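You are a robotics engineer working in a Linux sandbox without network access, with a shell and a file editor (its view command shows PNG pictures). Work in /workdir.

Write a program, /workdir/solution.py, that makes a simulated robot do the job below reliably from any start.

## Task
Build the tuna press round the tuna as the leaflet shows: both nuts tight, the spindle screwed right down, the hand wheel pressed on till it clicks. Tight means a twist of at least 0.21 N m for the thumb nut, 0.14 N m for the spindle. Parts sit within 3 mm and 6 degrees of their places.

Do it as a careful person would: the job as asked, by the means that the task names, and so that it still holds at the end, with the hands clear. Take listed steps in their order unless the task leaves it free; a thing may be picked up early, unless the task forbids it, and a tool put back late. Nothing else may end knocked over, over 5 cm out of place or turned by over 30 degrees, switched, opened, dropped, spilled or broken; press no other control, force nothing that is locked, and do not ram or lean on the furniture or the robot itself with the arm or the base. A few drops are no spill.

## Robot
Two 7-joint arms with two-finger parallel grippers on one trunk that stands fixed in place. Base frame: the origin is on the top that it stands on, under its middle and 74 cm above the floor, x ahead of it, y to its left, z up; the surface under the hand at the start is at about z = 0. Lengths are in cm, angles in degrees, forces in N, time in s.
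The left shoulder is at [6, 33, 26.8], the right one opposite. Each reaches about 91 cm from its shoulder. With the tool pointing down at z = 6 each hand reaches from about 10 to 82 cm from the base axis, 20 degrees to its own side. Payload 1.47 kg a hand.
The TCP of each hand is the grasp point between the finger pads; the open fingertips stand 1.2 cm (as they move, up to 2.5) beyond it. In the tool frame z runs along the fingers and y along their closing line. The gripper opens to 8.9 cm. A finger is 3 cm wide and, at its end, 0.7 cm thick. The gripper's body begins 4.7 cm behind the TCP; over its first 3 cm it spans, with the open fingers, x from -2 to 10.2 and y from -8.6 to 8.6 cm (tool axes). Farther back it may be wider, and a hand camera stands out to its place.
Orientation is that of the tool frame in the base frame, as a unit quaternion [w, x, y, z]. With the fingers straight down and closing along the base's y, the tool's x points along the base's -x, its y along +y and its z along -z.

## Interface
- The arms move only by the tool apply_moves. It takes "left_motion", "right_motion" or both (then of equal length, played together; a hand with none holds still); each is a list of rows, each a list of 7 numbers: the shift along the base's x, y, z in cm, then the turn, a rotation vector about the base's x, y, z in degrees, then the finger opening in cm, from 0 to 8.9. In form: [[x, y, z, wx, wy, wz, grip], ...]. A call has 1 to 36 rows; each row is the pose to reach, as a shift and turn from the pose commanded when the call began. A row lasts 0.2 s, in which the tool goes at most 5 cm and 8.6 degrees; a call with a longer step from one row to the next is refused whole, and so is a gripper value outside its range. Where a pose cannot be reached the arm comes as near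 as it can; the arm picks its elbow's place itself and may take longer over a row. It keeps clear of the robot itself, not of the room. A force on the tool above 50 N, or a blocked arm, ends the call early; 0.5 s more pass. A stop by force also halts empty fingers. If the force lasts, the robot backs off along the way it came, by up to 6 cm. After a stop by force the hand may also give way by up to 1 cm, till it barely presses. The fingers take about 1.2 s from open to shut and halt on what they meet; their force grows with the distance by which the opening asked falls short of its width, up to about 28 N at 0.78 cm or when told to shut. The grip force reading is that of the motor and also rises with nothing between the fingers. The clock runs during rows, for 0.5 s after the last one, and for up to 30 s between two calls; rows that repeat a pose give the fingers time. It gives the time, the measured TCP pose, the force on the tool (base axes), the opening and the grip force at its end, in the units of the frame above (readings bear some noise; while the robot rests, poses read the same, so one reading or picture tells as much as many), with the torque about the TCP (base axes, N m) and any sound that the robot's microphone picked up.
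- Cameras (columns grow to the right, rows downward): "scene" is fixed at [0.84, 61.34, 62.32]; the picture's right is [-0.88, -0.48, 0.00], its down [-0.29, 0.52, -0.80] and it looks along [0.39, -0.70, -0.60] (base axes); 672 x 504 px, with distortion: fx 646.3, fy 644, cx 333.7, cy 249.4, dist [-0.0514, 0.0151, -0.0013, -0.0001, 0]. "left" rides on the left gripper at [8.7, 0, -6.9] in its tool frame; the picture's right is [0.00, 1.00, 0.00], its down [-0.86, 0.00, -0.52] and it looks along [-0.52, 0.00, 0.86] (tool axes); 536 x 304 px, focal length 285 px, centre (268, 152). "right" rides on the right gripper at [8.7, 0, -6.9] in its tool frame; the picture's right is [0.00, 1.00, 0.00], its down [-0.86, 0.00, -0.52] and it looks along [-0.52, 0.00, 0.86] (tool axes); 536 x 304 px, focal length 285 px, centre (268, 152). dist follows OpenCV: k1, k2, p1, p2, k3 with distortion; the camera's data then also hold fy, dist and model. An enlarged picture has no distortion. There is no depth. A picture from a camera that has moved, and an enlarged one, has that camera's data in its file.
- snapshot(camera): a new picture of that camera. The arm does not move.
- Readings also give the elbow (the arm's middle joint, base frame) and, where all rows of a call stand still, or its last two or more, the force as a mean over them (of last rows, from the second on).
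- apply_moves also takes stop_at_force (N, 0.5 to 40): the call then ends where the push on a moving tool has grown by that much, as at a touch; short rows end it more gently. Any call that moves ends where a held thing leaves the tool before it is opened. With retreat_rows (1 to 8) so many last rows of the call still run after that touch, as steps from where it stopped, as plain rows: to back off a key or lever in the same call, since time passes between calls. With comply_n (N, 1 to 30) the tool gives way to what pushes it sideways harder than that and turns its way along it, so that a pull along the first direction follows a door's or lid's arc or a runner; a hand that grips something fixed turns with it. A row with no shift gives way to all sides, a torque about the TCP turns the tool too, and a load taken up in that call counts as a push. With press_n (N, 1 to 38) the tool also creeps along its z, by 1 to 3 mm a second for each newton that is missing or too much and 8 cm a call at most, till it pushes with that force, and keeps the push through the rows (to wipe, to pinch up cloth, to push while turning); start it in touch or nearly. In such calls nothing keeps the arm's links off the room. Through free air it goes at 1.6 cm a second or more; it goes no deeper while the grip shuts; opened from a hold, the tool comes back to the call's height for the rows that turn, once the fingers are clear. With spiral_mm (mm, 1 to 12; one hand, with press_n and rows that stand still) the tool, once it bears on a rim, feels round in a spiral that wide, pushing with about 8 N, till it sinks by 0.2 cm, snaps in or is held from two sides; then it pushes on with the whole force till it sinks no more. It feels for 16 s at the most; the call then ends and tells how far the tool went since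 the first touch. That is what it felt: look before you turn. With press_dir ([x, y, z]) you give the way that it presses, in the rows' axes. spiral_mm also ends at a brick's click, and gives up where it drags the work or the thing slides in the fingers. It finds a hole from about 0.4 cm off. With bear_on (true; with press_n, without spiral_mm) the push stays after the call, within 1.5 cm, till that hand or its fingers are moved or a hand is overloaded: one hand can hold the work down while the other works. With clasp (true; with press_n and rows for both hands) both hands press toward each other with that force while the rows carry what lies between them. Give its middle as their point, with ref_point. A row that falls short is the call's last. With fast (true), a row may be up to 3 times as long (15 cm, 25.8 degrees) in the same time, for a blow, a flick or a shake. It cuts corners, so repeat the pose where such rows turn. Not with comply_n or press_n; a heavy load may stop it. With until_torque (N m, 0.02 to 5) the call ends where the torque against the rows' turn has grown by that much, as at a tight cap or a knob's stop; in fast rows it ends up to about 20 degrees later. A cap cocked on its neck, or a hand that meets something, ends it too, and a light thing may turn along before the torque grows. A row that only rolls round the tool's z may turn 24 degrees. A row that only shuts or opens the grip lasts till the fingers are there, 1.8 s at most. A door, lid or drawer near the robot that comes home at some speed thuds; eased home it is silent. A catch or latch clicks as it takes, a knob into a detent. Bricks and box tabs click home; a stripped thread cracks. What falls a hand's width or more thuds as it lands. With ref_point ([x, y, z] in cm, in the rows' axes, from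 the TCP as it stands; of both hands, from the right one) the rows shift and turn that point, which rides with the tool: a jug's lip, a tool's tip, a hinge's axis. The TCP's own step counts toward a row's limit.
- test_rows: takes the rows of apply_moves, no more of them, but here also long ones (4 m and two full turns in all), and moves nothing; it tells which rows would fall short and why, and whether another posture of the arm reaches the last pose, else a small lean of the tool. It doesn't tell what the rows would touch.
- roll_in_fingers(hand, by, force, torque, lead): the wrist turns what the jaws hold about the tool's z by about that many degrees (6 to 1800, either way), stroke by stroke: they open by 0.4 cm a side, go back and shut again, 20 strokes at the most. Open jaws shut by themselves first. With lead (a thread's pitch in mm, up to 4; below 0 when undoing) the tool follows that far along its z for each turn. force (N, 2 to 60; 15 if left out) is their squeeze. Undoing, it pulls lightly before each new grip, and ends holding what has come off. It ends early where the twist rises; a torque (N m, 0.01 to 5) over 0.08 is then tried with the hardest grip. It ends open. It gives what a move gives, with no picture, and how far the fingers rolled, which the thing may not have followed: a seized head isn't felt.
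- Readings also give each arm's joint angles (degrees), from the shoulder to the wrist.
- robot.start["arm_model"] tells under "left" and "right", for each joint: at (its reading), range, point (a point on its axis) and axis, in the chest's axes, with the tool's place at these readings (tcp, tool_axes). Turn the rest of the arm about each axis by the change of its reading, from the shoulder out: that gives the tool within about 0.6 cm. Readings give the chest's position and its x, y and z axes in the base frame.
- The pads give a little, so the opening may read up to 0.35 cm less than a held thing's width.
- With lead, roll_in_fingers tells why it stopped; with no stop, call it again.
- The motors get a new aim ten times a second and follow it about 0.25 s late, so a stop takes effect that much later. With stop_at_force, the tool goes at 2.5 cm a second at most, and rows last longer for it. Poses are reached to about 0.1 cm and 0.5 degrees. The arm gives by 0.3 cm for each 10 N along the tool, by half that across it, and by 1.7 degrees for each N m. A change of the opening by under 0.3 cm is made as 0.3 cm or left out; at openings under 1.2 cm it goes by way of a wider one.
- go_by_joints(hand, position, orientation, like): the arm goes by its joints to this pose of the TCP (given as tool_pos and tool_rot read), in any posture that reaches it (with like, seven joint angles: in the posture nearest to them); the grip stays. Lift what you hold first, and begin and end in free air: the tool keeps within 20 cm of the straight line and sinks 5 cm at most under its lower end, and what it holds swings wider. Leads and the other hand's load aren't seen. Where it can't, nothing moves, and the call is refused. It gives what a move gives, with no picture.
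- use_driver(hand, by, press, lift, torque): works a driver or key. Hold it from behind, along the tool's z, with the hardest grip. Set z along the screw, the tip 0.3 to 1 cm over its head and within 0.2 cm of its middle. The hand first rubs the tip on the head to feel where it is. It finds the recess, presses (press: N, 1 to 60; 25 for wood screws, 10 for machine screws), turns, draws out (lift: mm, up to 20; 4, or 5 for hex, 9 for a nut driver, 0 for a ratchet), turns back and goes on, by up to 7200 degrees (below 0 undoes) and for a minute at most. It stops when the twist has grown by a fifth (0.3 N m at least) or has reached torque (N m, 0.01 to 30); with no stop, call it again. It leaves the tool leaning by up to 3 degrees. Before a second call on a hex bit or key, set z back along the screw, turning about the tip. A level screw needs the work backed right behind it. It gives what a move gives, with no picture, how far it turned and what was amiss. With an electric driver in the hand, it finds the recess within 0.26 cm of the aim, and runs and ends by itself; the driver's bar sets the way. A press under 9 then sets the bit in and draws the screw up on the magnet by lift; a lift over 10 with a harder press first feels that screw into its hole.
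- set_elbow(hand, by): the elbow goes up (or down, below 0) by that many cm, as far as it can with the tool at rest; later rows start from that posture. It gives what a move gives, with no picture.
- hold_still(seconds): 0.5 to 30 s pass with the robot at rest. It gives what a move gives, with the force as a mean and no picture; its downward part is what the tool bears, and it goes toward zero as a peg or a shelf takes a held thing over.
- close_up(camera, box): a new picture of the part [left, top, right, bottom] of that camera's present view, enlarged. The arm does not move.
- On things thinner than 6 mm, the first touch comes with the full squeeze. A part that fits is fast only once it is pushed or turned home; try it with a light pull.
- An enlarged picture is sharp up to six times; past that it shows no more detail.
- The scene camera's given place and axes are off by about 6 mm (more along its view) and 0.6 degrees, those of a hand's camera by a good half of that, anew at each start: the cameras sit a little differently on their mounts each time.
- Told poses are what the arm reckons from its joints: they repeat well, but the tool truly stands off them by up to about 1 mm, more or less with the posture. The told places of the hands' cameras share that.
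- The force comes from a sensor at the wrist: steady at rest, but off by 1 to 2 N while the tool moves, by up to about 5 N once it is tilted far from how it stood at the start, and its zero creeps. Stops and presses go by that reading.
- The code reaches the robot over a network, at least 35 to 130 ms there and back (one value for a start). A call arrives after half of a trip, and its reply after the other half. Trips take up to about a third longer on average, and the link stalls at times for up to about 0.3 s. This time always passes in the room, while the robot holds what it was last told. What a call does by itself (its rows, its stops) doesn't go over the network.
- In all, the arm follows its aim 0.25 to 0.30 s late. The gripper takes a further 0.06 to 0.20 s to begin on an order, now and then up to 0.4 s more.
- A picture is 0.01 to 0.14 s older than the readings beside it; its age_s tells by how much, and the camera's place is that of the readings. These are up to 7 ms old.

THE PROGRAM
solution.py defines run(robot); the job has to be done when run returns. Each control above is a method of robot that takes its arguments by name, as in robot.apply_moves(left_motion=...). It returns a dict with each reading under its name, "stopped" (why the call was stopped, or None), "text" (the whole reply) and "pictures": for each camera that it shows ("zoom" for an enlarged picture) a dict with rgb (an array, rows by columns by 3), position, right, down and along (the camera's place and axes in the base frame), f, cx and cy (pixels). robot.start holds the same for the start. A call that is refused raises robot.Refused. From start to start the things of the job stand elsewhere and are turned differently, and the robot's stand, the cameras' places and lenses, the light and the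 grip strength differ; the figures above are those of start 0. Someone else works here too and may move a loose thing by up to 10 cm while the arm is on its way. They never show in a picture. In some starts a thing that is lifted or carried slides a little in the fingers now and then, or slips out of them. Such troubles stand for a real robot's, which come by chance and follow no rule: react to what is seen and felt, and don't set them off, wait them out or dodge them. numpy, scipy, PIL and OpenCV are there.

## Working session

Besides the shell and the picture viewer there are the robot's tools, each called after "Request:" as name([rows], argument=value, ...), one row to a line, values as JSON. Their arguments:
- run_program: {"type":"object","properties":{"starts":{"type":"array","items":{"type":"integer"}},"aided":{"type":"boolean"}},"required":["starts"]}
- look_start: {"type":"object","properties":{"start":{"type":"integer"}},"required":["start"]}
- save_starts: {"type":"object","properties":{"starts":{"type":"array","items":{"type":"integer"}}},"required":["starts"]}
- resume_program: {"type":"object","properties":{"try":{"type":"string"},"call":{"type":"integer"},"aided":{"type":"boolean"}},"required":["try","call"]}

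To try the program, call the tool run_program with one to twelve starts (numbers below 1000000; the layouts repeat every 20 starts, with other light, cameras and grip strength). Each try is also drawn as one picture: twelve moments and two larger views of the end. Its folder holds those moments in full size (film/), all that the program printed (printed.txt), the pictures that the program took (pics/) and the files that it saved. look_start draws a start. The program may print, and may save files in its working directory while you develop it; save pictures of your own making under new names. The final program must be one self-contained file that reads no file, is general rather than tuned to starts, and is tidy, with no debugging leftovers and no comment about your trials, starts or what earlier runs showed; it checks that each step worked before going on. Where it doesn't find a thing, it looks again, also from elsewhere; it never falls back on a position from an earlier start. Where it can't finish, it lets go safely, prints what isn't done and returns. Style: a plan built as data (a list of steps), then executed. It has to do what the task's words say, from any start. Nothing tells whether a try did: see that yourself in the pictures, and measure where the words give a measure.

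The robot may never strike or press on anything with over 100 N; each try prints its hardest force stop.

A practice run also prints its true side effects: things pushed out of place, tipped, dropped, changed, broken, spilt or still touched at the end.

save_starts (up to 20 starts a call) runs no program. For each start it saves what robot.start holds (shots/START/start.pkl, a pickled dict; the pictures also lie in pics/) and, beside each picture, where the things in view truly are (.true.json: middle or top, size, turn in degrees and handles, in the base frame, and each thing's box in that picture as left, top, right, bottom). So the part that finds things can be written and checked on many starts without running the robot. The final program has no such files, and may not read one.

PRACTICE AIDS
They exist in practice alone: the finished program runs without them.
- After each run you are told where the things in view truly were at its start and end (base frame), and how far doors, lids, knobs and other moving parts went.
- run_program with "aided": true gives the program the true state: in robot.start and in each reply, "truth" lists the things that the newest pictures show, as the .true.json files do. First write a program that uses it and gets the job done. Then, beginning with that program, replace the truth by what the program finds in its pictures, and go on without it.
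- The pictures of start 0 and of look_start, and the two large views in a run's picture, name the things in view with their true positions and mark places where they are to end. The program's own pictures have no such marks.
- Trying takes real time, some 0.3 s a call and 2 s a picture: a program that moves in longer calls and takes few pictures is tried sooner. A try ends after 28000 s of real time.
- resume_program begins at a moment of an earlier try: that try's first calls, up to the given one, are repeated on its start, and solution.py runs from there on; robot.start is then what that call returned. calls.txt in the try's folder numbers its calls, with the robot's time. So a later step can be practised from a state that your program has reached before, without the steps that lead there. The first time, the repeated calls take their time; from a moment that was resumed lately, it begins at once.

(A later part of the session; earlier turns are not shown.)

View /tmp/m0.png

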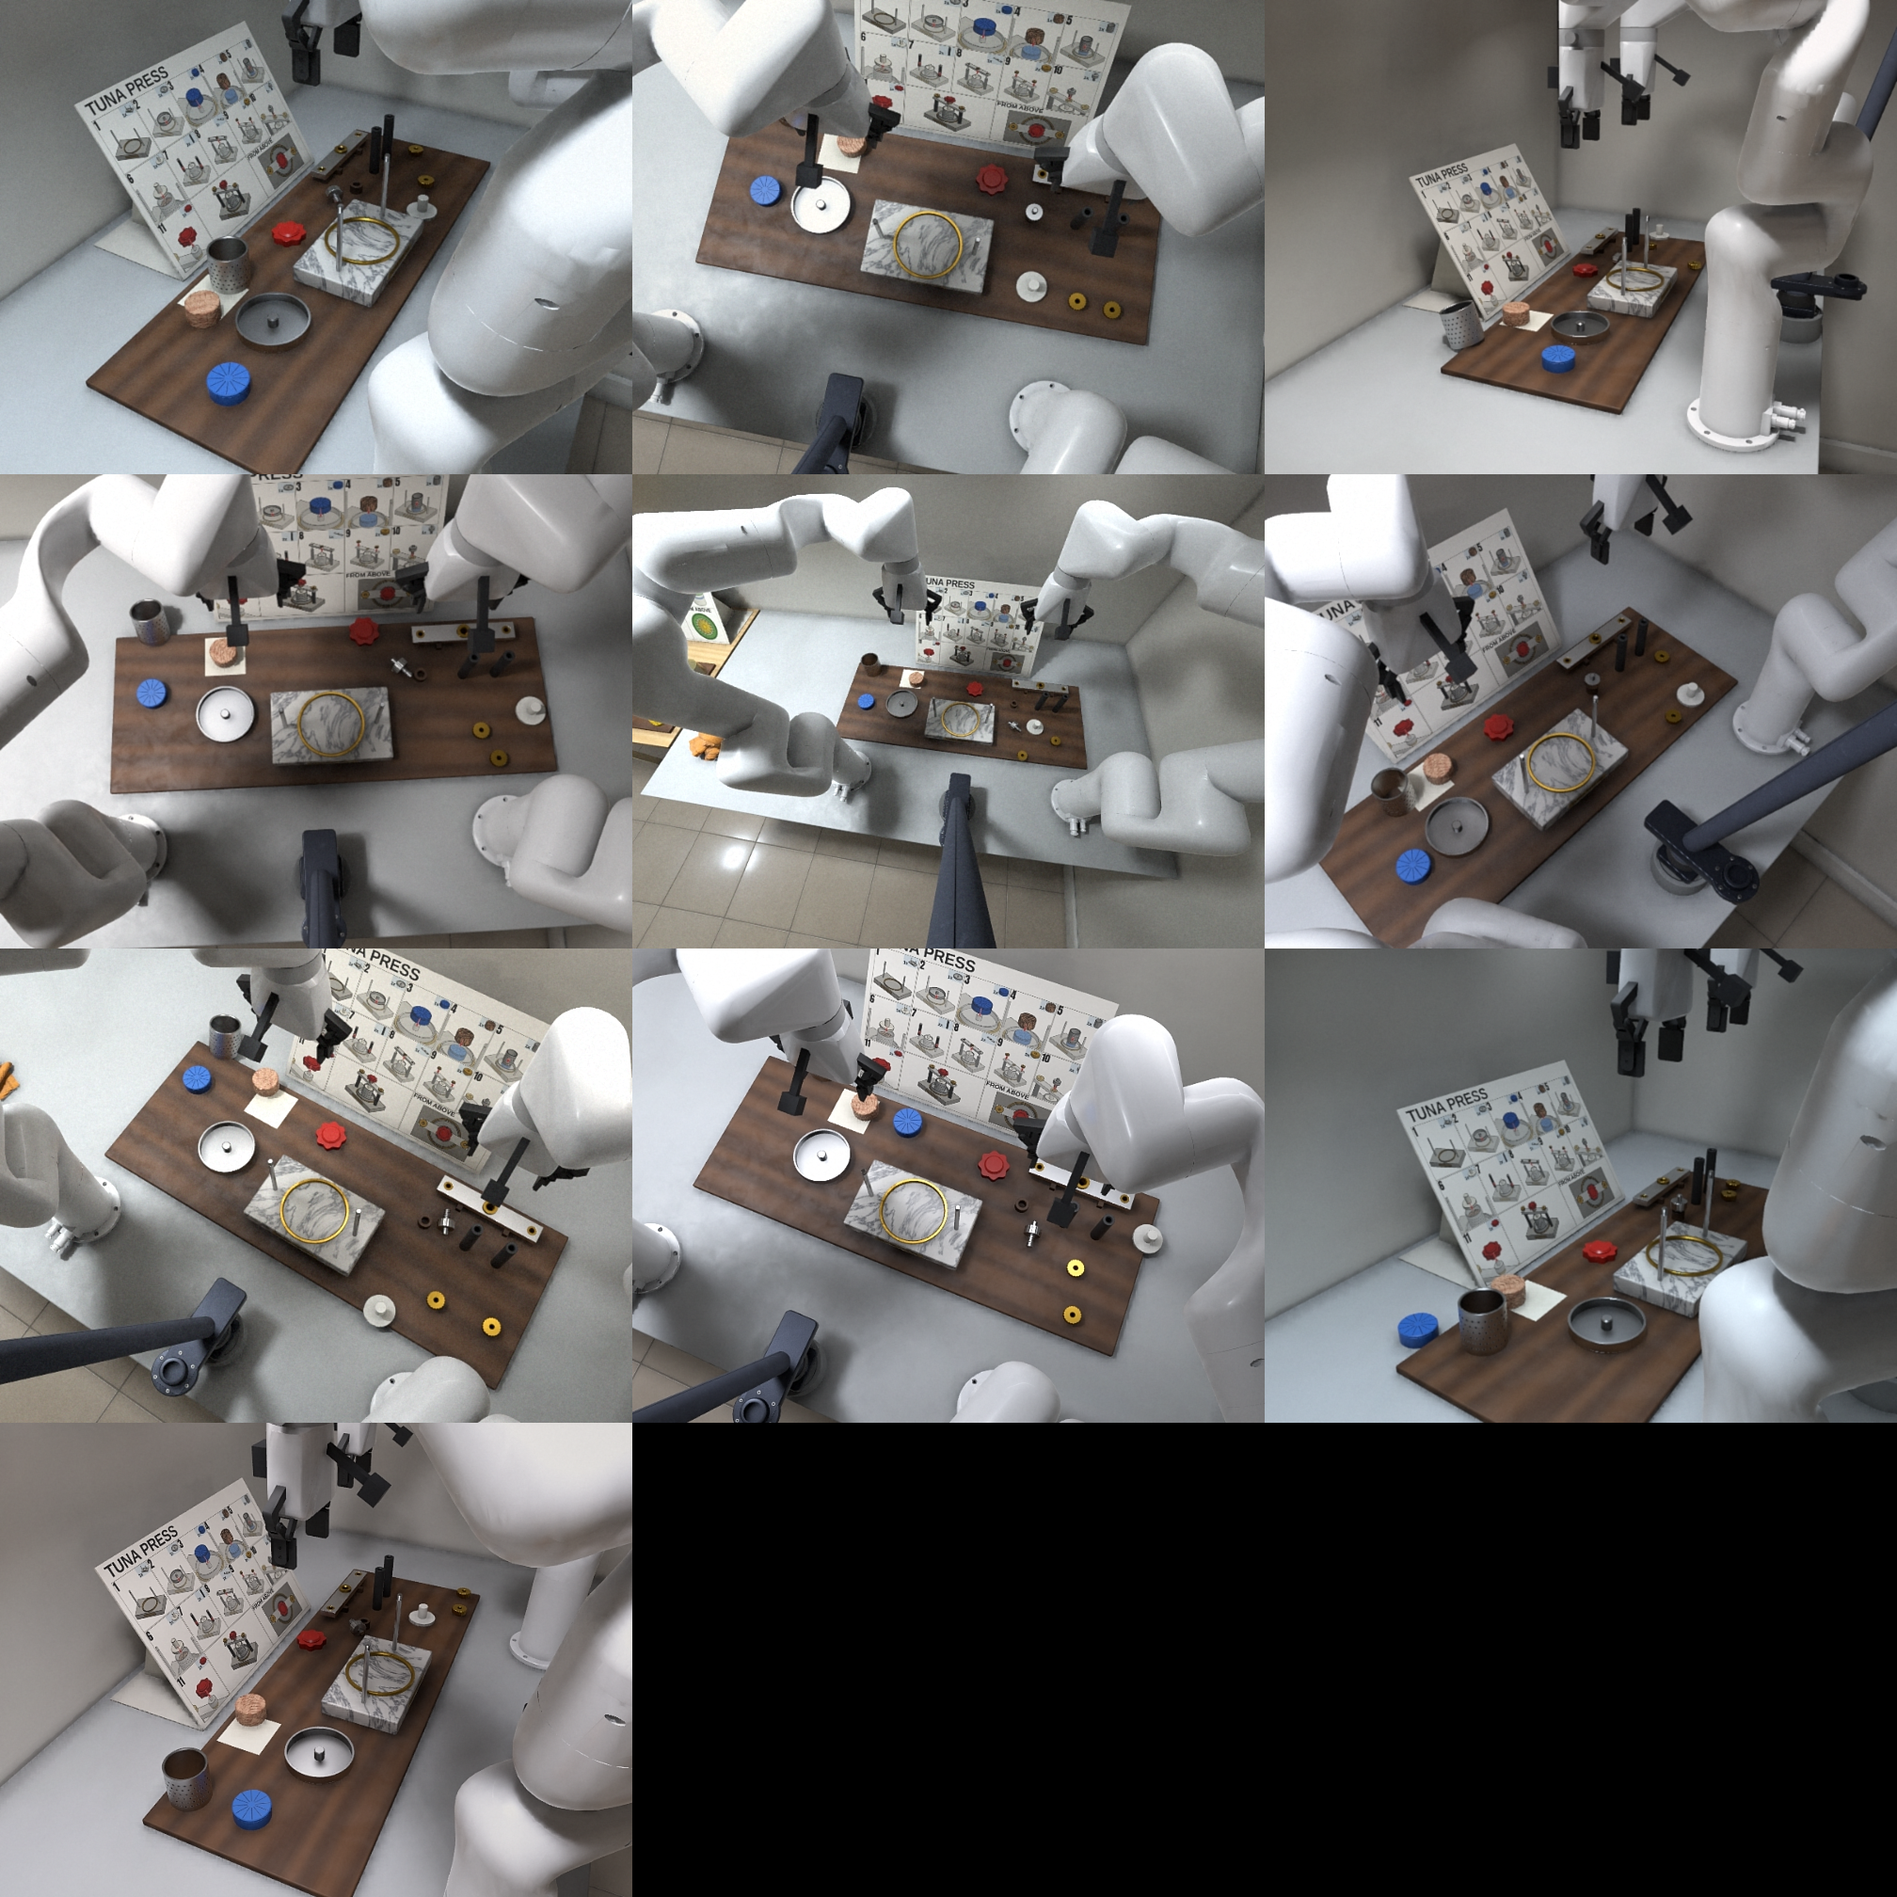

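View /tmp/m1.png

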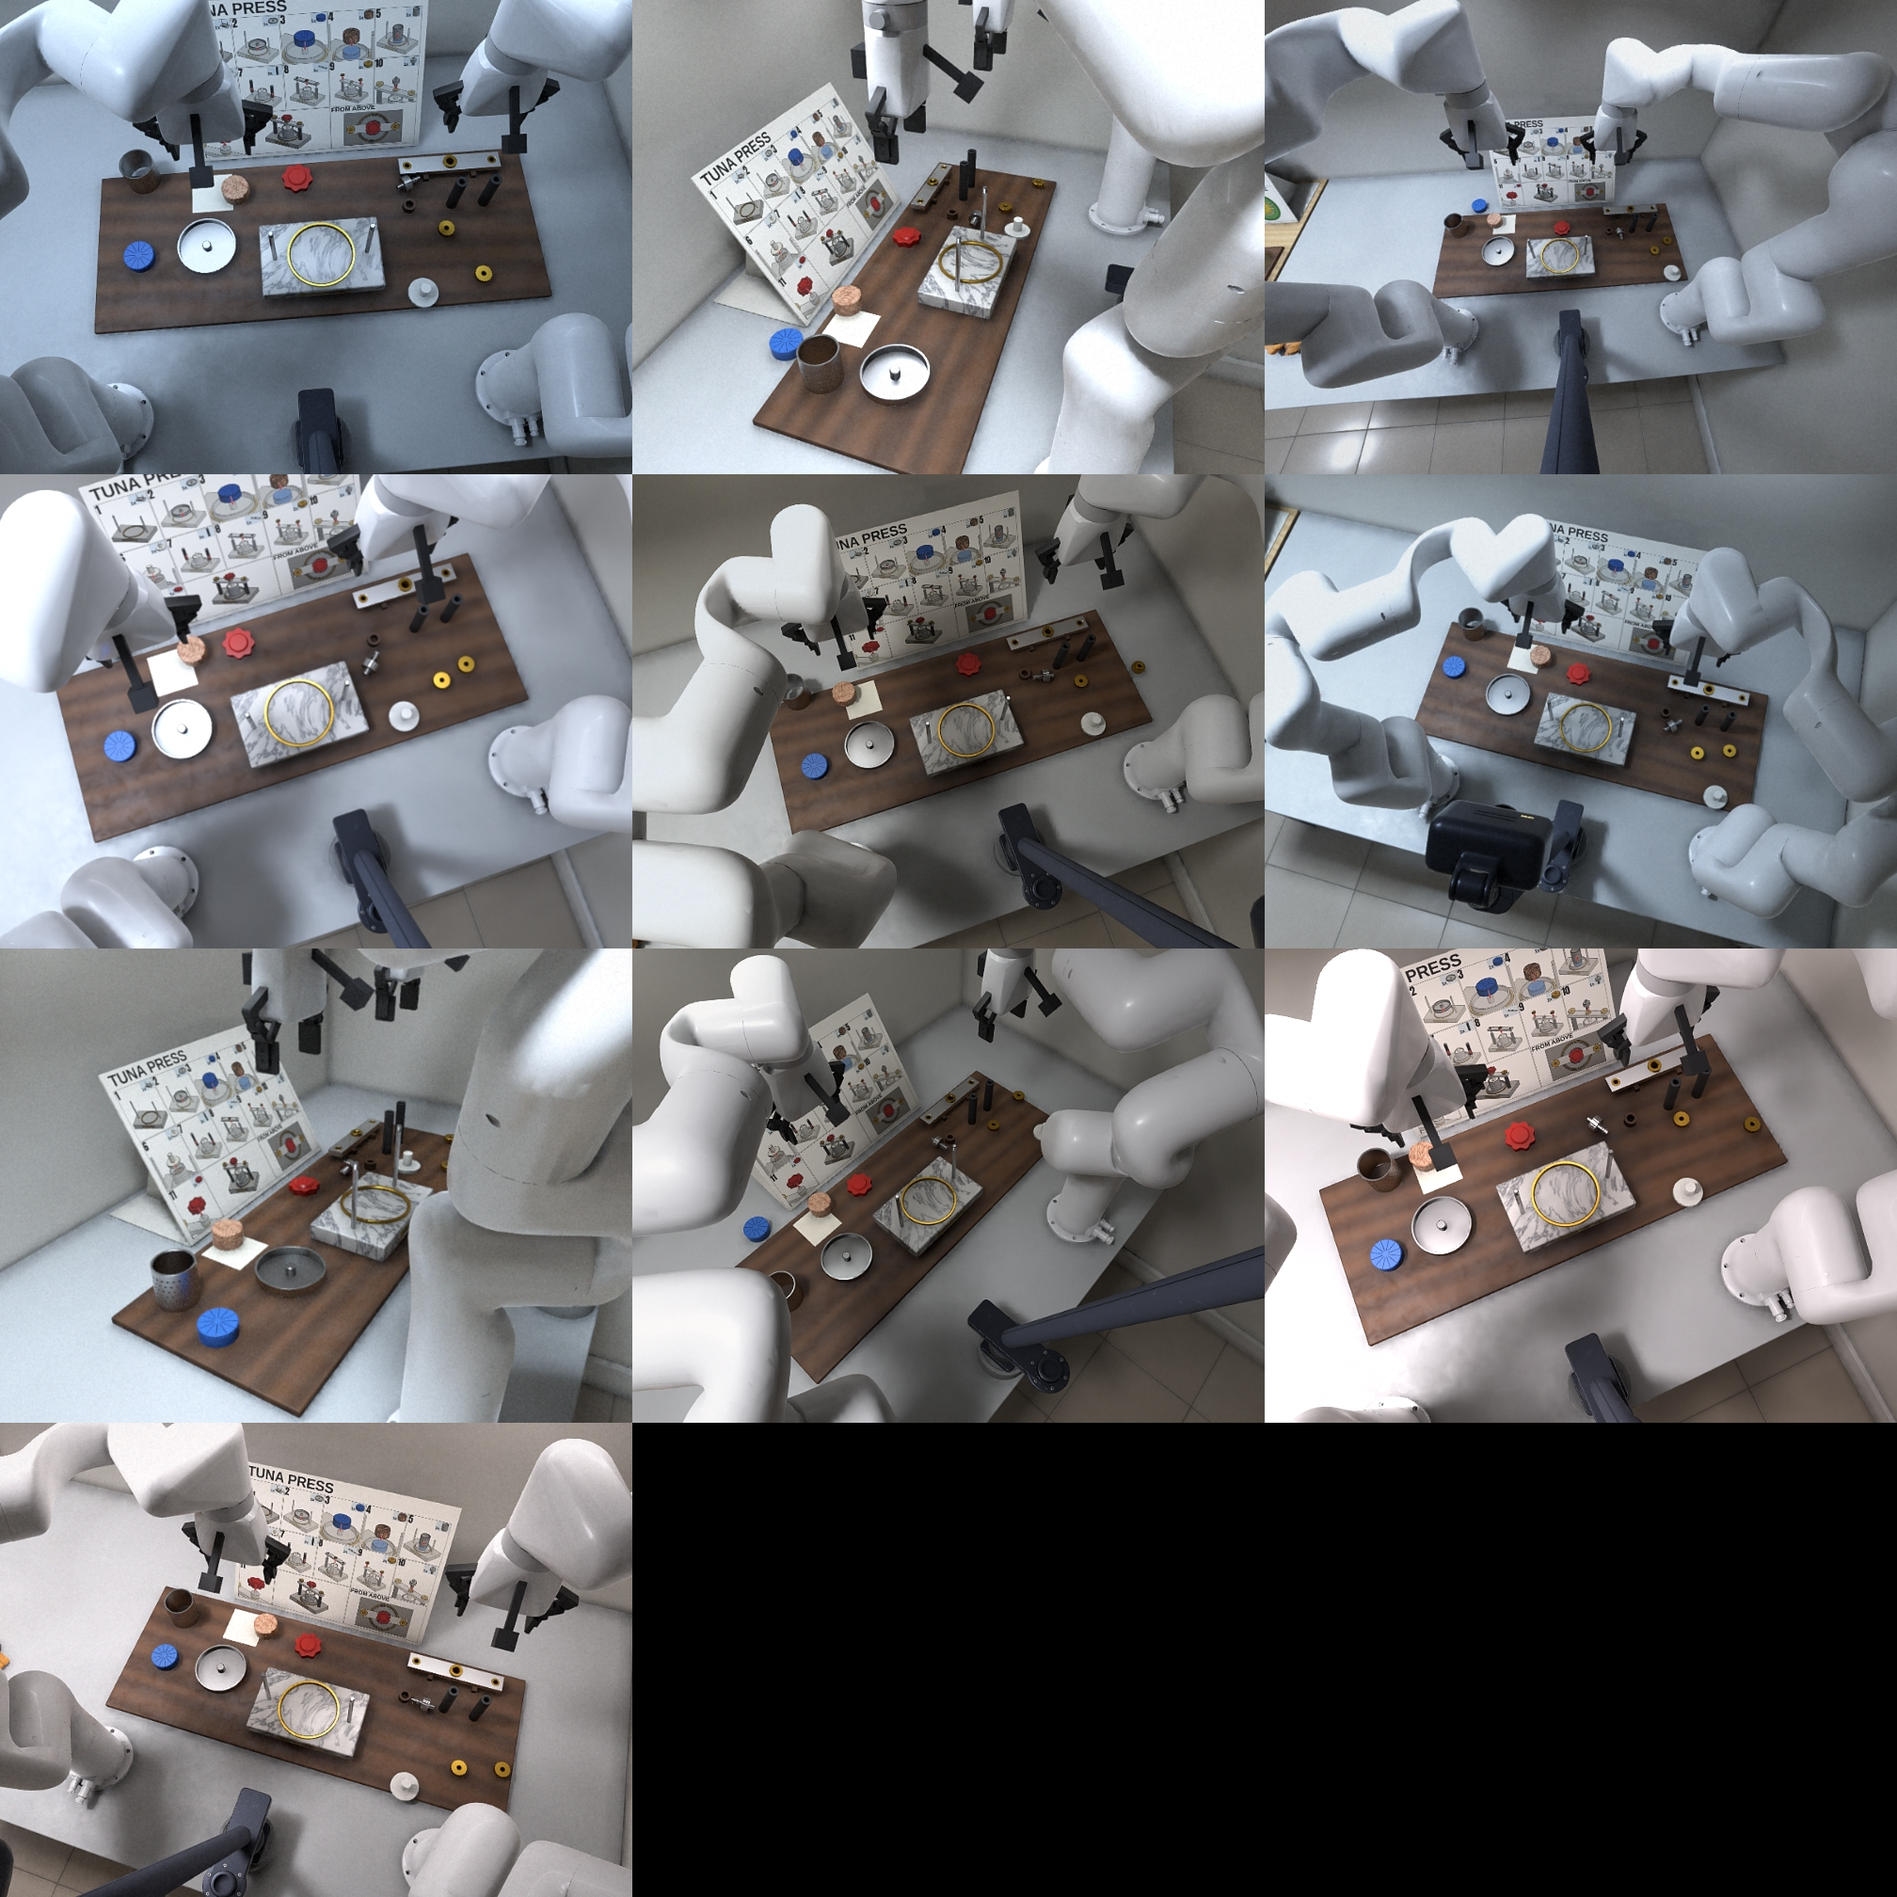

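```bash
cd /workdir; cat > solution.py <<'E'
import numpy as np
from PIL import Image
def run(robot):
    s=robot.start
    r=robot.apply_moves(left_motion=[[0,4*i,0,0,0,0,8.9] for i in range(1,8)], right_motion=[[0,-3*i,0,0,0,0,8.9] for i in range(1,8)])
    print(r['text'])
    print(r.keys())
    r=robot.snapshot(camera='scene')
    print(r['text'])
    for i,b in enumerate([[190,20,470,230],[200,40,340,145],[320,60,460,165],[190,100,330,205],[310,130,450,235]]):
        r=robot.close_up(camera='scene',box=b)
        p=r['pictures']['zoom']
        print({k:(v if k!='rgb' else v.shape) for k,v in p.items()})
        print(r['text'])
E
```

```text
(no output)
```

Request:
run_program(starts=[19])

```text
start 19: the program ran to its end; ended at 3 s after 7 calls; force stops 0; side effects: none; picture: runs/002_start19/film.png
truly, at the start (base frame, cm): drip dish middle [30.0, 17.0, 2.2], turned -90.0 degrees; drain block middle [29.0, 29.0, 2.3], turned -90.0 degrees; cake of tuna middle [41.7, 11.4, 2.7], turned 104.0 degrees; perforated sleeve middle [39.8, 29.4, 4.4], turned 31.0 degrees; plunger middle [17.6, -24.1, 2.9], turned 151.0 degrees; bridge bar middle [42.5, -28.5, 3.3], turned -90.0 degrees; spacer tube middle [35.0, -28.0, 5.9], turned -90.0 degrees; spacer tube middle [35.0, -34.0, 5.9], turned -90.0 degrees; thumb nut middle [23.7, -32.9, 2.0], turned -12.0 degrees; thumb nut middle [25.7, -40.7, 2.0], turned -149.0 degrees; spindle middle [34.2, -23.7, 2.7], turned 86.0 degrees; hand wheel middle [40.3, 1.7, 2.1], turned 149.0 degrees; tuna press leaflet middle [57.3, 0.3, 13.3], turned -90.0 degrees; press plinth middle [26.0, -3.0, 8.5], turned -90.0 degrees; press parts board middle [31.0, -3.0, 1.4], turned -90.0 degrees
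truly, at the end (base frame, cm): drip dish middle [30.0, 17.0, 2.2], turned -90.0 degrees; drain block middle [29.0, 29.0, 2.3], turned -90.0 degrees; cake of tuna middle [41.7, 11.4, 2.7], turned 104.0 degrees; perforated sleeve middle [39.8, 29.4, 4.4], turned 31.0 degrees; plunger middle [17.6, -24.1, 2.9], turned 151.0 degrees; bridge bar middle [42.5, -28.5, 3.3], turned -90.0 degrees; spacer tube middle [35.0, -28.0, 5.9], turned -90.0 degrees; spacer tube middle [35.0, -34.0, 5.9], turned -90.0 degrees; thumb nut middle [23.7, -32.9, 2.0], turned -12.0 degrees; thumb nut middle [25.7, -40.7, 2.0], turned -149.0 degrees; spindle middle [34.2, -23.7, 2.7], turned 86.0 degrees; hand wheel middle [40.3, 1.7, 2.1], turned 149.0 degrees; tuna press leaflet middle [57.3, 0.3, 13.3], turned -90.0 degrees; press plinth middle [26.0, -3.0, 8.5], turned -90.0 degrees; press parts board middle [31.0, -3.0, 1.4], turned -90.0 degrees
, -70.0]
the right forearm leant on something, up to 142 N
chest position: [0.0, 0.01, 26.79]
chest axes: [[1.0, 0.0, 0.0], [0.0, 1.0, 0.0], [0.0, 0.0, 1.0]]
hardest press of base, trunk or arm so far: 136 N
stops so far: 1
stopped in row 5 (right hand): the arm was blocked (forearm on something outside); the commanded pose is now the measured one
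dict_keys(['stopped', 'text', 'time_s', 'left_tool_pos', 'left_tool_rot', 'left_ft_force', 'left_wrist_torque', 'left_opening', 'left_finger_force', 'left_joint angles', 'left_elbow', 'right_tool_pos', 'right_tool_rot', 'right_ft_force', 'right_wrist_torque', 'right_opening', 'right_finger_force', 'right_joint angles', 'right_elbow', "left joints allow a turn about the tool's z of", "right joints allow a turn about the tool's z of", 'the right forearm leant on something, up to 142 N', 'chest position', 'chest axes', 'hardest press of base, trunk or arm so far', 'stops so far', 'stopped in row 5 (right hand)', 'pictures'])
taken
{'position': array([ -8.38, -16.24, 100.68]), 'right': array([ 0.2981, -0.9545,  0.    ]), 'down': array([-0.8581, -0.268 , -0.438 ]), 'along': array([ 0.418 ,  0.1306, -0.899 ]), 'f': 1340.7, 'cx': 344.8, 'cy': 551.7, 'age_s': 0.02, 'rgb': (506, 672, 3)}
2.37 times; it has an f, cx and cy of its own
{'position': array([ -8.38, -16.24, 100.68]), 'right': array([ 0.2981, -0.9545,  0.    ]), 'down': array([-0.8581, -0.268 , -0.438 ]), 'along': array([ 0.418 ,  0.1306, -0.899 ]), 'f': 2669.8, 'cx': 639.7, 'cy': 1001.6, 'age_s': 0.023, 'rgb': (506, 672, 3)}
4.73 times; it has an f, cx and cy of its own
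{'position': array([ -8.38, -16.24, 100.68]), 'right': array([ 0.2981, -0.9545,  0.    ]), 'down': array([-0.8581, -0.268 , -0.438 ]), 'along': array([ 0.418 ,  0.1306, -0.899 ]), 'f': 2678.2, 'cx': 66.7, 'cy': 907.7, 'age_s': 0.047, 'rgb': (506, 672, 3)}
4.74 times; it has an f, cx and cy of its own
{'position': array([ -8.38, -16.24, 100.68]), 'right': array([ 0.2981, -0.9545,  0.    ]), 'down': array([-0.8581, -0.268 , -0.438 ]), 'along': array([ 0.418 ,  0.1306, -0.899 ]), 'f': 2688.9, 'cx': 688.9, 'cy': 717.6, 'age_s': 0.026, 'rgb': (506, 672, 3)}
4.76 times; it has an f, cx and cy of its own
{'position': array([ -8.38, -16.24, 100.68]), 'right': array([ 0.2981, -0.9545,  0.    ]), 'down': array([-0.8581, -0.268 , -0.438 ]), 'along': array([ 0.418 ,  0.1306, -0.899 ]), 'f': 2699.6, 'cx': 113.5, 'cy': 574.7, 'age_s': 0.039, 'rgb': (506, 672, 3)}
4.78 times; it has an f, cx and cy of its own
```

```bash
cd /workdir; ls -R runs/002_start19; cat runs/002_start19/calls.txt; head -30 runs/002_start19/printed.txt
```

```text
runs/002_start19:
calls.txt
film
film.png
pics
printed.txt
solution.py

runs/002_start19/film:
00_0s.png
01_0s.png
02_0s.png
03_3s.png
04_3s.png
05_3s.png
06_3s.png
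07_3s.png
08_3s.png
09_3s.png
10_3s.png
11_3s.png

runs/002_start19/pics:
000_left.json
000_left.png
000_right.json
000_right.png
000_scene.json
000_scene.png
002_scene.json
002_scene.png
003_zoom.json
003_zoom.png
004_zoom.json
004_zoom.png
005_zoom.json
005_zoom.png
006_zoom.json
006_zoom.png
007_zoom.json
007_zoom.png
1 2.5 s apply_moves
2 2.6 s snapshot
3 2.7 s close_up
4 2.8 s close_up
5 2.8 s close_up
6 2.9 s close_up
7 3.0 s close_up
time_s: 2.5
left_tool_pos: [37.43, 23.22, 29.62]
left_tool_rot: [0.0, 0.0, 1.0, 0.0]
left_ft_force: [-0.1, 0.0, -0.4]
left_wrist_torque: [0.01, -0.01, 0.0]
left_opening: 8.89
left_finger_force: 0.0
left_joint angles: [51.7, -33.6, -26.7, 132.6, -14.7, 78.5, -148.0]
left_elbow: [0.2, 44.1, 53.81]
right_tool_pos: [36.54, -36.59, 35.13]
right_tool_rot: [-0.002, -0.007, 1.0, -0.002]
right_ft_force: [-0.1, 0.0, 0.5]
right_wrist_torque: [-0.01, -0.01, 0.0]
right_opening: 8.89
right_finger_force: 0.1
right_joint angles: [62.7, -52.1, -40.5, 123.8, -31.3, 99.3, -151.2]
right_elbow: [-0.5, -52.91, 47.89]
left joints allow a turn about the tool's z of: [90.0, -360.0]
right joints allow a turn about the tool's z of: [360.0, -70.0]
the right forearm leant on something, up to 142 N
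chest position: [0.0, 0.01, 26.79]
chest axes: [[1.0, 0.0, 0.0], [0.0, 1.0, 0.0], [0.0, 0.0, 1.0]]
hardest press of base, trunk or arm so far: 136 N
stops so far: 1
stopped in row 5 (right hand): the arm was blocked (forearm on something outside); the commanded pose is now the measured one
dict_keys(['stopped', 'text', 'time_s', 'left_tool_pos', 'left_tool_rot', 'left_ft_force', 'left_wrist_torque', 'left_opening', 'left_finger_force', 'left_joint angles', 'left_elbow', 'right_tool_pos', 'right_tool_rot', 'right_ft_force', 'right_wrist_torque', 'right_opening', 'right_finger_force', 'right_joint angles', 'right_elbow', "left joints allow a turn about the tool's z of", "right joints allow a turn about the tool's z of", 'the right forearm leant on something, up to 142 N', 'chest position', 'chest axes', 'hardest press of base, trunk or arm so far', 'stops so far', 'stopped in row 5 (right hand)', 'pictures'])
taken
{'position': array([ -8.38, -16.24, 100.68]), 'right': array([ 0.2981, -0.9545,  0.    ]), 'down': array([-0.8581, -0.268 , -0.438 ]), 'along': array([ 0.418 ,  0.1306, -0.899 ]), 'f': 1340.7, 'cx': 344.8, 'cy': 551.7, 'age_s': 0.02, 'rgb': (506, 672, 3)}
2.37 times; it has an f, cx and cy of its own
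{'position': array([ -8.38, -16.24, 100.68]), 'right': array([ 0.2981, -0.9545,  0.    ]), 'down': array([-0.8581, -0.268 , -0.438 ]), 'along': array([ 0.418 ,  0.1306, -0.899 ]), 'f': 2669.8, 'cx': 639.7, 'cy': 1001.6, 'age_s': 0.023, 'rgb': (506, 672, 3)}
```

View /workdir/runs/002_start19/film.png

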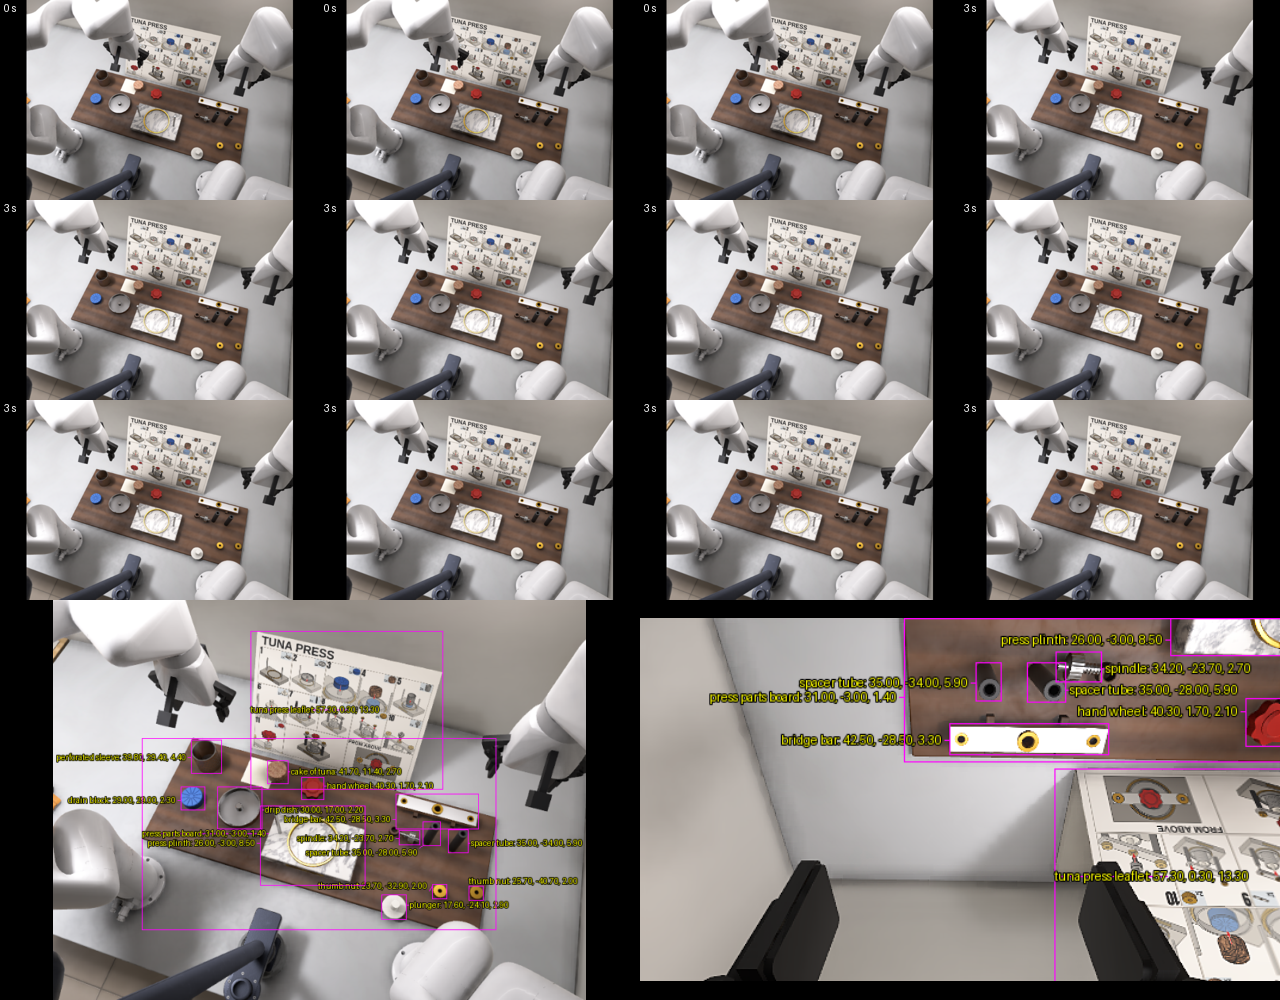

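```bash
cd /workdir; python3 -c "
from PIL import Image
W=Image.new('RGB',(1344,1012))
for j in range(4): W.paste(Image.open(f'runs/002_start19/pics/00{4+j}_zoom.png'),((j%2)*672,(j//2)*506))
W.save('/tmp/l.png')"
```

```text
(no output)
```

View /tmp/l.png

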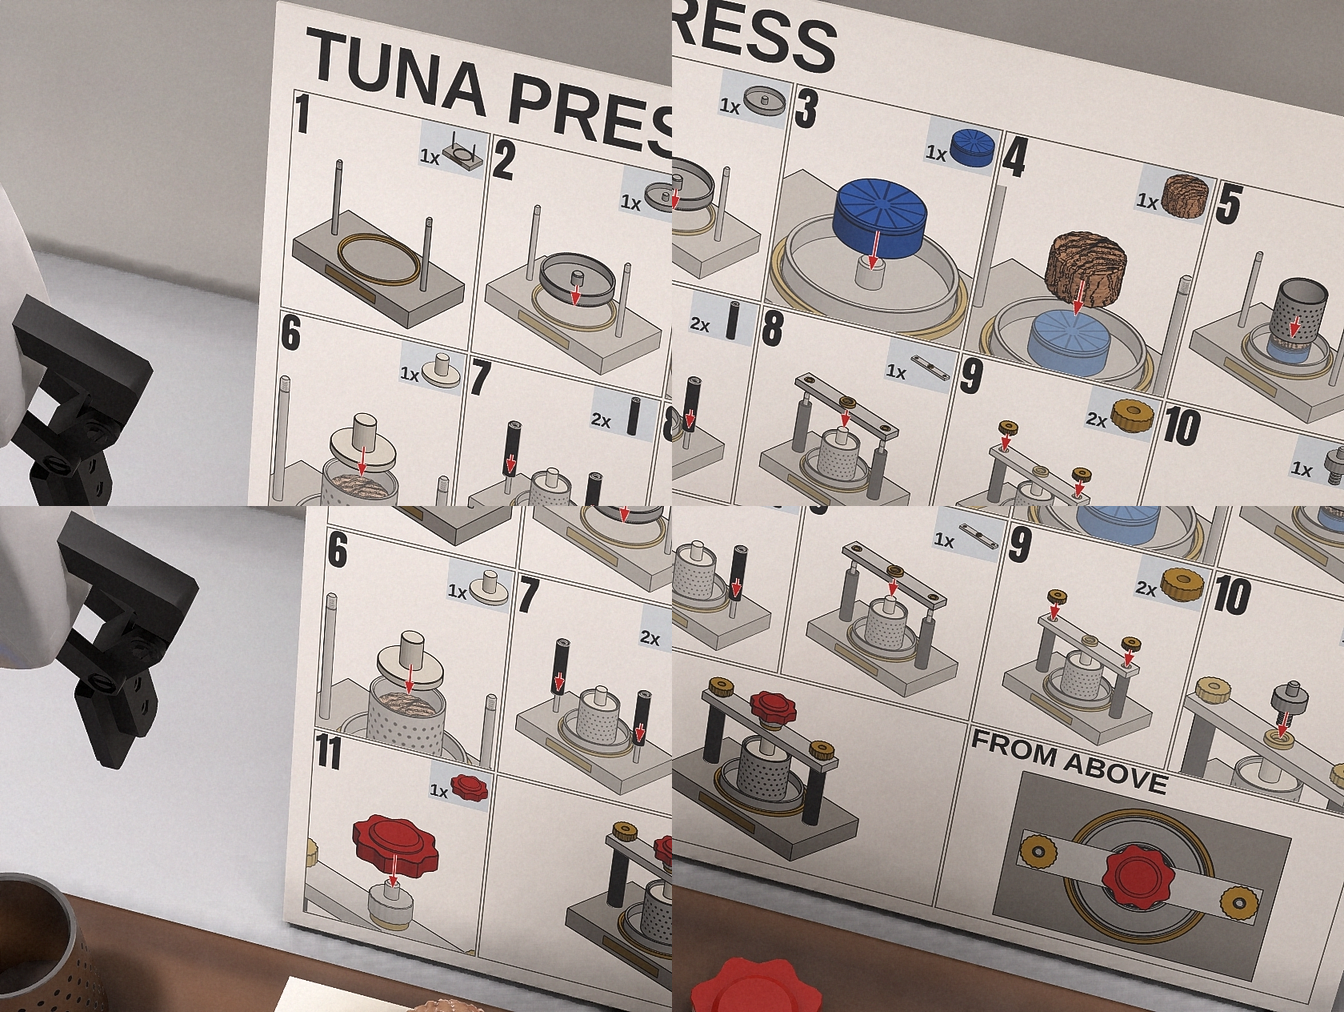

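```bash
cd /workdir; cat > /tmp/a.py <<'E'
import pickle, json, numpy as np
from PIL import Image
W=Image.new('RGB',(536*4,304*5))
for i in range(20):
    s=pickle.load(open(f'shots/{i}/start.pkl','rb'))
    t=json.load(open(f'shots/{i}/pics/000_scene.true.json'))['things']
    b=[x['centre'] for x in t if 'board' in x['name']][0]
    print(i,b[:2],s['left_joint angles'],s['left_elbow'],s['right_joint angles'],s['right_elbow'], s['left_tool_rot'],s['right_tool_rot'], s['pictures']['left']['f'],s['pictures']['right']['f'], 'dist' in s['pictures']['left'])
    W.paste(Image.fromarray(s['pictures']['right']['rgb']),((i%4)*536,(i//4)*304))
W.save('/tmp/m.png')
E
python3 /tmp/a.py
```

```text
0 [36.0, -8.0] [30.1, -15.4, 16.3, 108.8, 4.3, 85.9, -134.4] [2.69, 33.21, 56.39] [-69.0, -23.9, 45.2, 124.9, 17.5, 73.2, 148.4] [6.51, -23.7, 55.09] [0.001, -0.001, 1.0, -0.001] [0.0, -0.001, 1.0, 0.0] 284.6 284.6 False
1 [36.0, -8.0] [36.3, -9.0, 4.0, 112.5, 0.5, 76.5, -139.9] [6.22, 32.4, 56.61] [71.4, -49.1, -38.7, 125.6, -28.4, 95.6, -139.4] [2.9, -52.51, 49.11] [0.0, 0.0, 1.0, 0.001] [0.001, 0.0, 1.0, 0.0] 284.6 284.6 False
2 [36.0, -3.0] [49.3, -17.2, -11.5, 114.6, -3.4, 82.3, -141.2] [4.3, 36.51, 56.3] [63.9, -29.7, -25.3, 120.7, -12.1, 86.5, -137.7] [3.49, -43.3, 54.59] [0.0, 0.0, 1.0, 0.0] [0.001, 0.0, 1.0, 0.002] 284.6 284.6 False
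3 [31.0, -3.0] [47.8, -14.7, -9.3, 117.9, -2.4, 76.7, -140.6] [4.98, 35.42, 56.52] [62.8, -36.0, -24.9, 123.3, -14.3, 90.1, -137.8] [1.9, -45.9, 53.31] [0.0, -0.001, 1.0, 0.0] [0.0, 0.0, 1.0, 0.0] 284.6 284.6 False
4 [31.0, 2.0] [72.9, -23.9, -43.3, 123.6, -16.7, 74.9, -143.3] [7.0, 42.09, 55.11] [82.1, -26.0, -49.8, 122.4, -20.2, 76.1, -139.6] [8.59, -43.32, 54.59] [0.0, 0.0, 1.0, 0.0] [-0.001, -0.001, 1.0, -0.001] 284.6 284.6 False
5 [31.0, 2.0] [61.6, -30.1, -24.4, 125.4, -12.1, 82.7, -138.1] [2.9, 43.3, 54.6] [63.0, -36.2, -25.1, 124.4, -14.5, 89.3, -137.6] [1.88, -45.99, 53.31] [0.0, -0.001, 1.0, 0.001] [-0.001, -0.002, 1.0, -0.001] 284.6 284.6 False
6 [31.0, -3.0] [46.7, -13.1, -7.6, 115.7, -1.8, 77.2, -140.2] [5.41, 34.6, 56.51] [72.0, -45.4, -43.6, 133.0, -29.6, 84.2, -138.6] [3.79, -51.39, 50.09] [0.0, -0.001, 1.0, 0.0] [0.0, -0.001, 1.0, 0.0] 284.6 284.6 False
7 [36.0, -8.0] [39.8, -11.0, -0.6, 119.9, -0.1, 71.1, -140.8] [5.7, 33.3, 56.59] [69.8, -51.2, -38.6, 128.6, -29.1, 94.9, -139.6] [2.1, -53.2, 48.39] [0.0, 0.0, 1.0, 0.0] [-0.001, -0.001, 1.0, 0.001] 284.6 284.6 False
8 [36.0, -8.0] [40.4, -18.2, 6.0, 111.9, 1.8, 86.1, -134.0] [2.5, 35.3, 56.3] [74.4, -51.6, -37.8, 121.9, -29.4, 101.4, -137.7] [3.59, -53.49, 48.2] [0.0, 0.0, 1.0, 0.0] [0.001, -0.001, 1.0, 0.0] 284.6 284.6 False
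9 [36.0, -8.0] [46.3, -11.4, -6.4, 111.7, -1.3, 79.7, -139.8] [5.91, 33.88, 56.6] [-67.3, -16.0, 53.5, 119.3, 13.5, 70.9, 160.6] [7.91, -26.68, 55.81] [0.0, 0.0, 1.0, 0.0] [0.0, 0.0, 1.0, 0.0] 284.6 284.6 False
10 [36.0, -3.0] [60.7, -20.6, -21.5, 119.2, -7.5, 80.2, -138.4] [4.91, 38.92, 55.99] [83.9, -49.4, -52.9, 127.6, -37.3, 88.0, -135.3] [8.01, -53.49, 48.28] [0.0, 0.001, 1.0, 0.0] [0.0, 0.0, 1.0, 0.0] 284.6 284.6 False
11 [36.0, -3.0] [38.1, -16.6, -2.0, 115.6, -0.5, 81.0, -143.7] [3.51, 35.19, 56.4] [62.9, -37.9, -24.8, 123.0, -14.9, 92.1, -137.7] [1.51, -46.7, 52.91] [0.0, -0.001, 1.0, -0.001] [0.0, 0.0, 1.0, 0.0] 284.6 284.6 False
12 [31.0, 2.0] [60.7, -26.8, -22.5, 117.9, -9.9, 87.1, -139.0] [3.39, 41.68, 55.2] [83.3, -16.5, -51.2, 120.1, -13.5, 71.0, -142.2] [9.51, -38.6, 55.8] [0.0, -0.001, 1.0, 0.0] [0.0, 0.0, 1.0, 0.001] 284.6 284.6 False
13 [31.0, 2.0] [62.3, -35.0, -24.9, 125.6, -14.0, 86.8, -137.9] [1.89, 45.39, 53.49] [59.9, -25.7, -22.0, 120.9, -9.4, 83.2, -139.2] [3.52, -41.2, 55.29] [0.0, 0.0, 1.0, -0.001] [0.0, -0.002, 1.0, 0.0] 284.6 284.6 False
14 [31.0, 2.0] [38.1, -19.3, -15.8, 128.7, -5.5, 70.0, -155.0] [2.99, 37.19, 56.1] [64.6, -30.7, -37.4, 126.1, -18.4, 79.6, -145.3] [4.0, -44.6, 54.11] [0.0, 0.0, 1.0, 0.0] [0.001, 0.0, 1.0, -0.001] 284.6 284.6 False
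15 [31.0, 2.0] [61.3, -24.9, -23.6, 125.2, -9.9, 77.9, -138.2] [4.0, 41.0, 55.41] [63.1, -30.6, -25.1, 123.3, -12.5, 85.1, -137.7] [3.1, -43.69, 54.4] [0.0, 0.0, 1.0, -0.001] [-0.001, 0.0, 1.0, 0.0] 284.6 284.6 False
16 [36.0, -3.0] [61.2, -24.2, -22.9, 121.1, -9.3, 81.6, -138.5] [4.1, 40.7, 55.5] [62.3, -31.9, -24.9, 125.1, -13.0, 84.6, -138.0] [2.6, -44.11, 54.2] [0.0, 0.0, 1.0, 0.0] [0.0, -0.001, 1.0, -0.001] 284.6 284.6 False
17 [36.0, -13.0] [24.9, 10.1, 17.0, 94.8, -3.0, 75.5, -137.5] [14.49, 27.39, 54.78] [-53.6, -40.5, 28.5, 130.9, 18.0, 86.2, 147.5] [-1.2, -19.0, 52.09] [0.0, -0.001, 1.0, 0.0] [0.0, 0.0, 1.0, 0.0] 284.6 284.6 False
18 [36.0, -8.0] [46.4, -11.8, -6.6, 113.8, -1.4, 77.9, -139.8] [5.8, 34.1, 56.6] [73.7, -43.5, -43.7, 130.2, -28.7, 85.1, -138.3] [4.59, -50.7, 50.72] [0.0, 0.0, 1.0, 0.0] [0.0, -0.001, 1.0, -0.002] 284.6 284.6 False
19 [31.0, -3.0] [59.4, -20.4, -21.3, 124.5, -7.5, 74.8, -138.6] [4.8, 38.79, 55.99] [72.2, -47.7, -38.7, 123.6, -27.7, 96.2, -139.4] [3.41, -52.0, 49.58] [0.0, 0.0, 1.0, 0.0] [0.0, -0.001, 1.0, 0.0] 284.6 284.6 False
```

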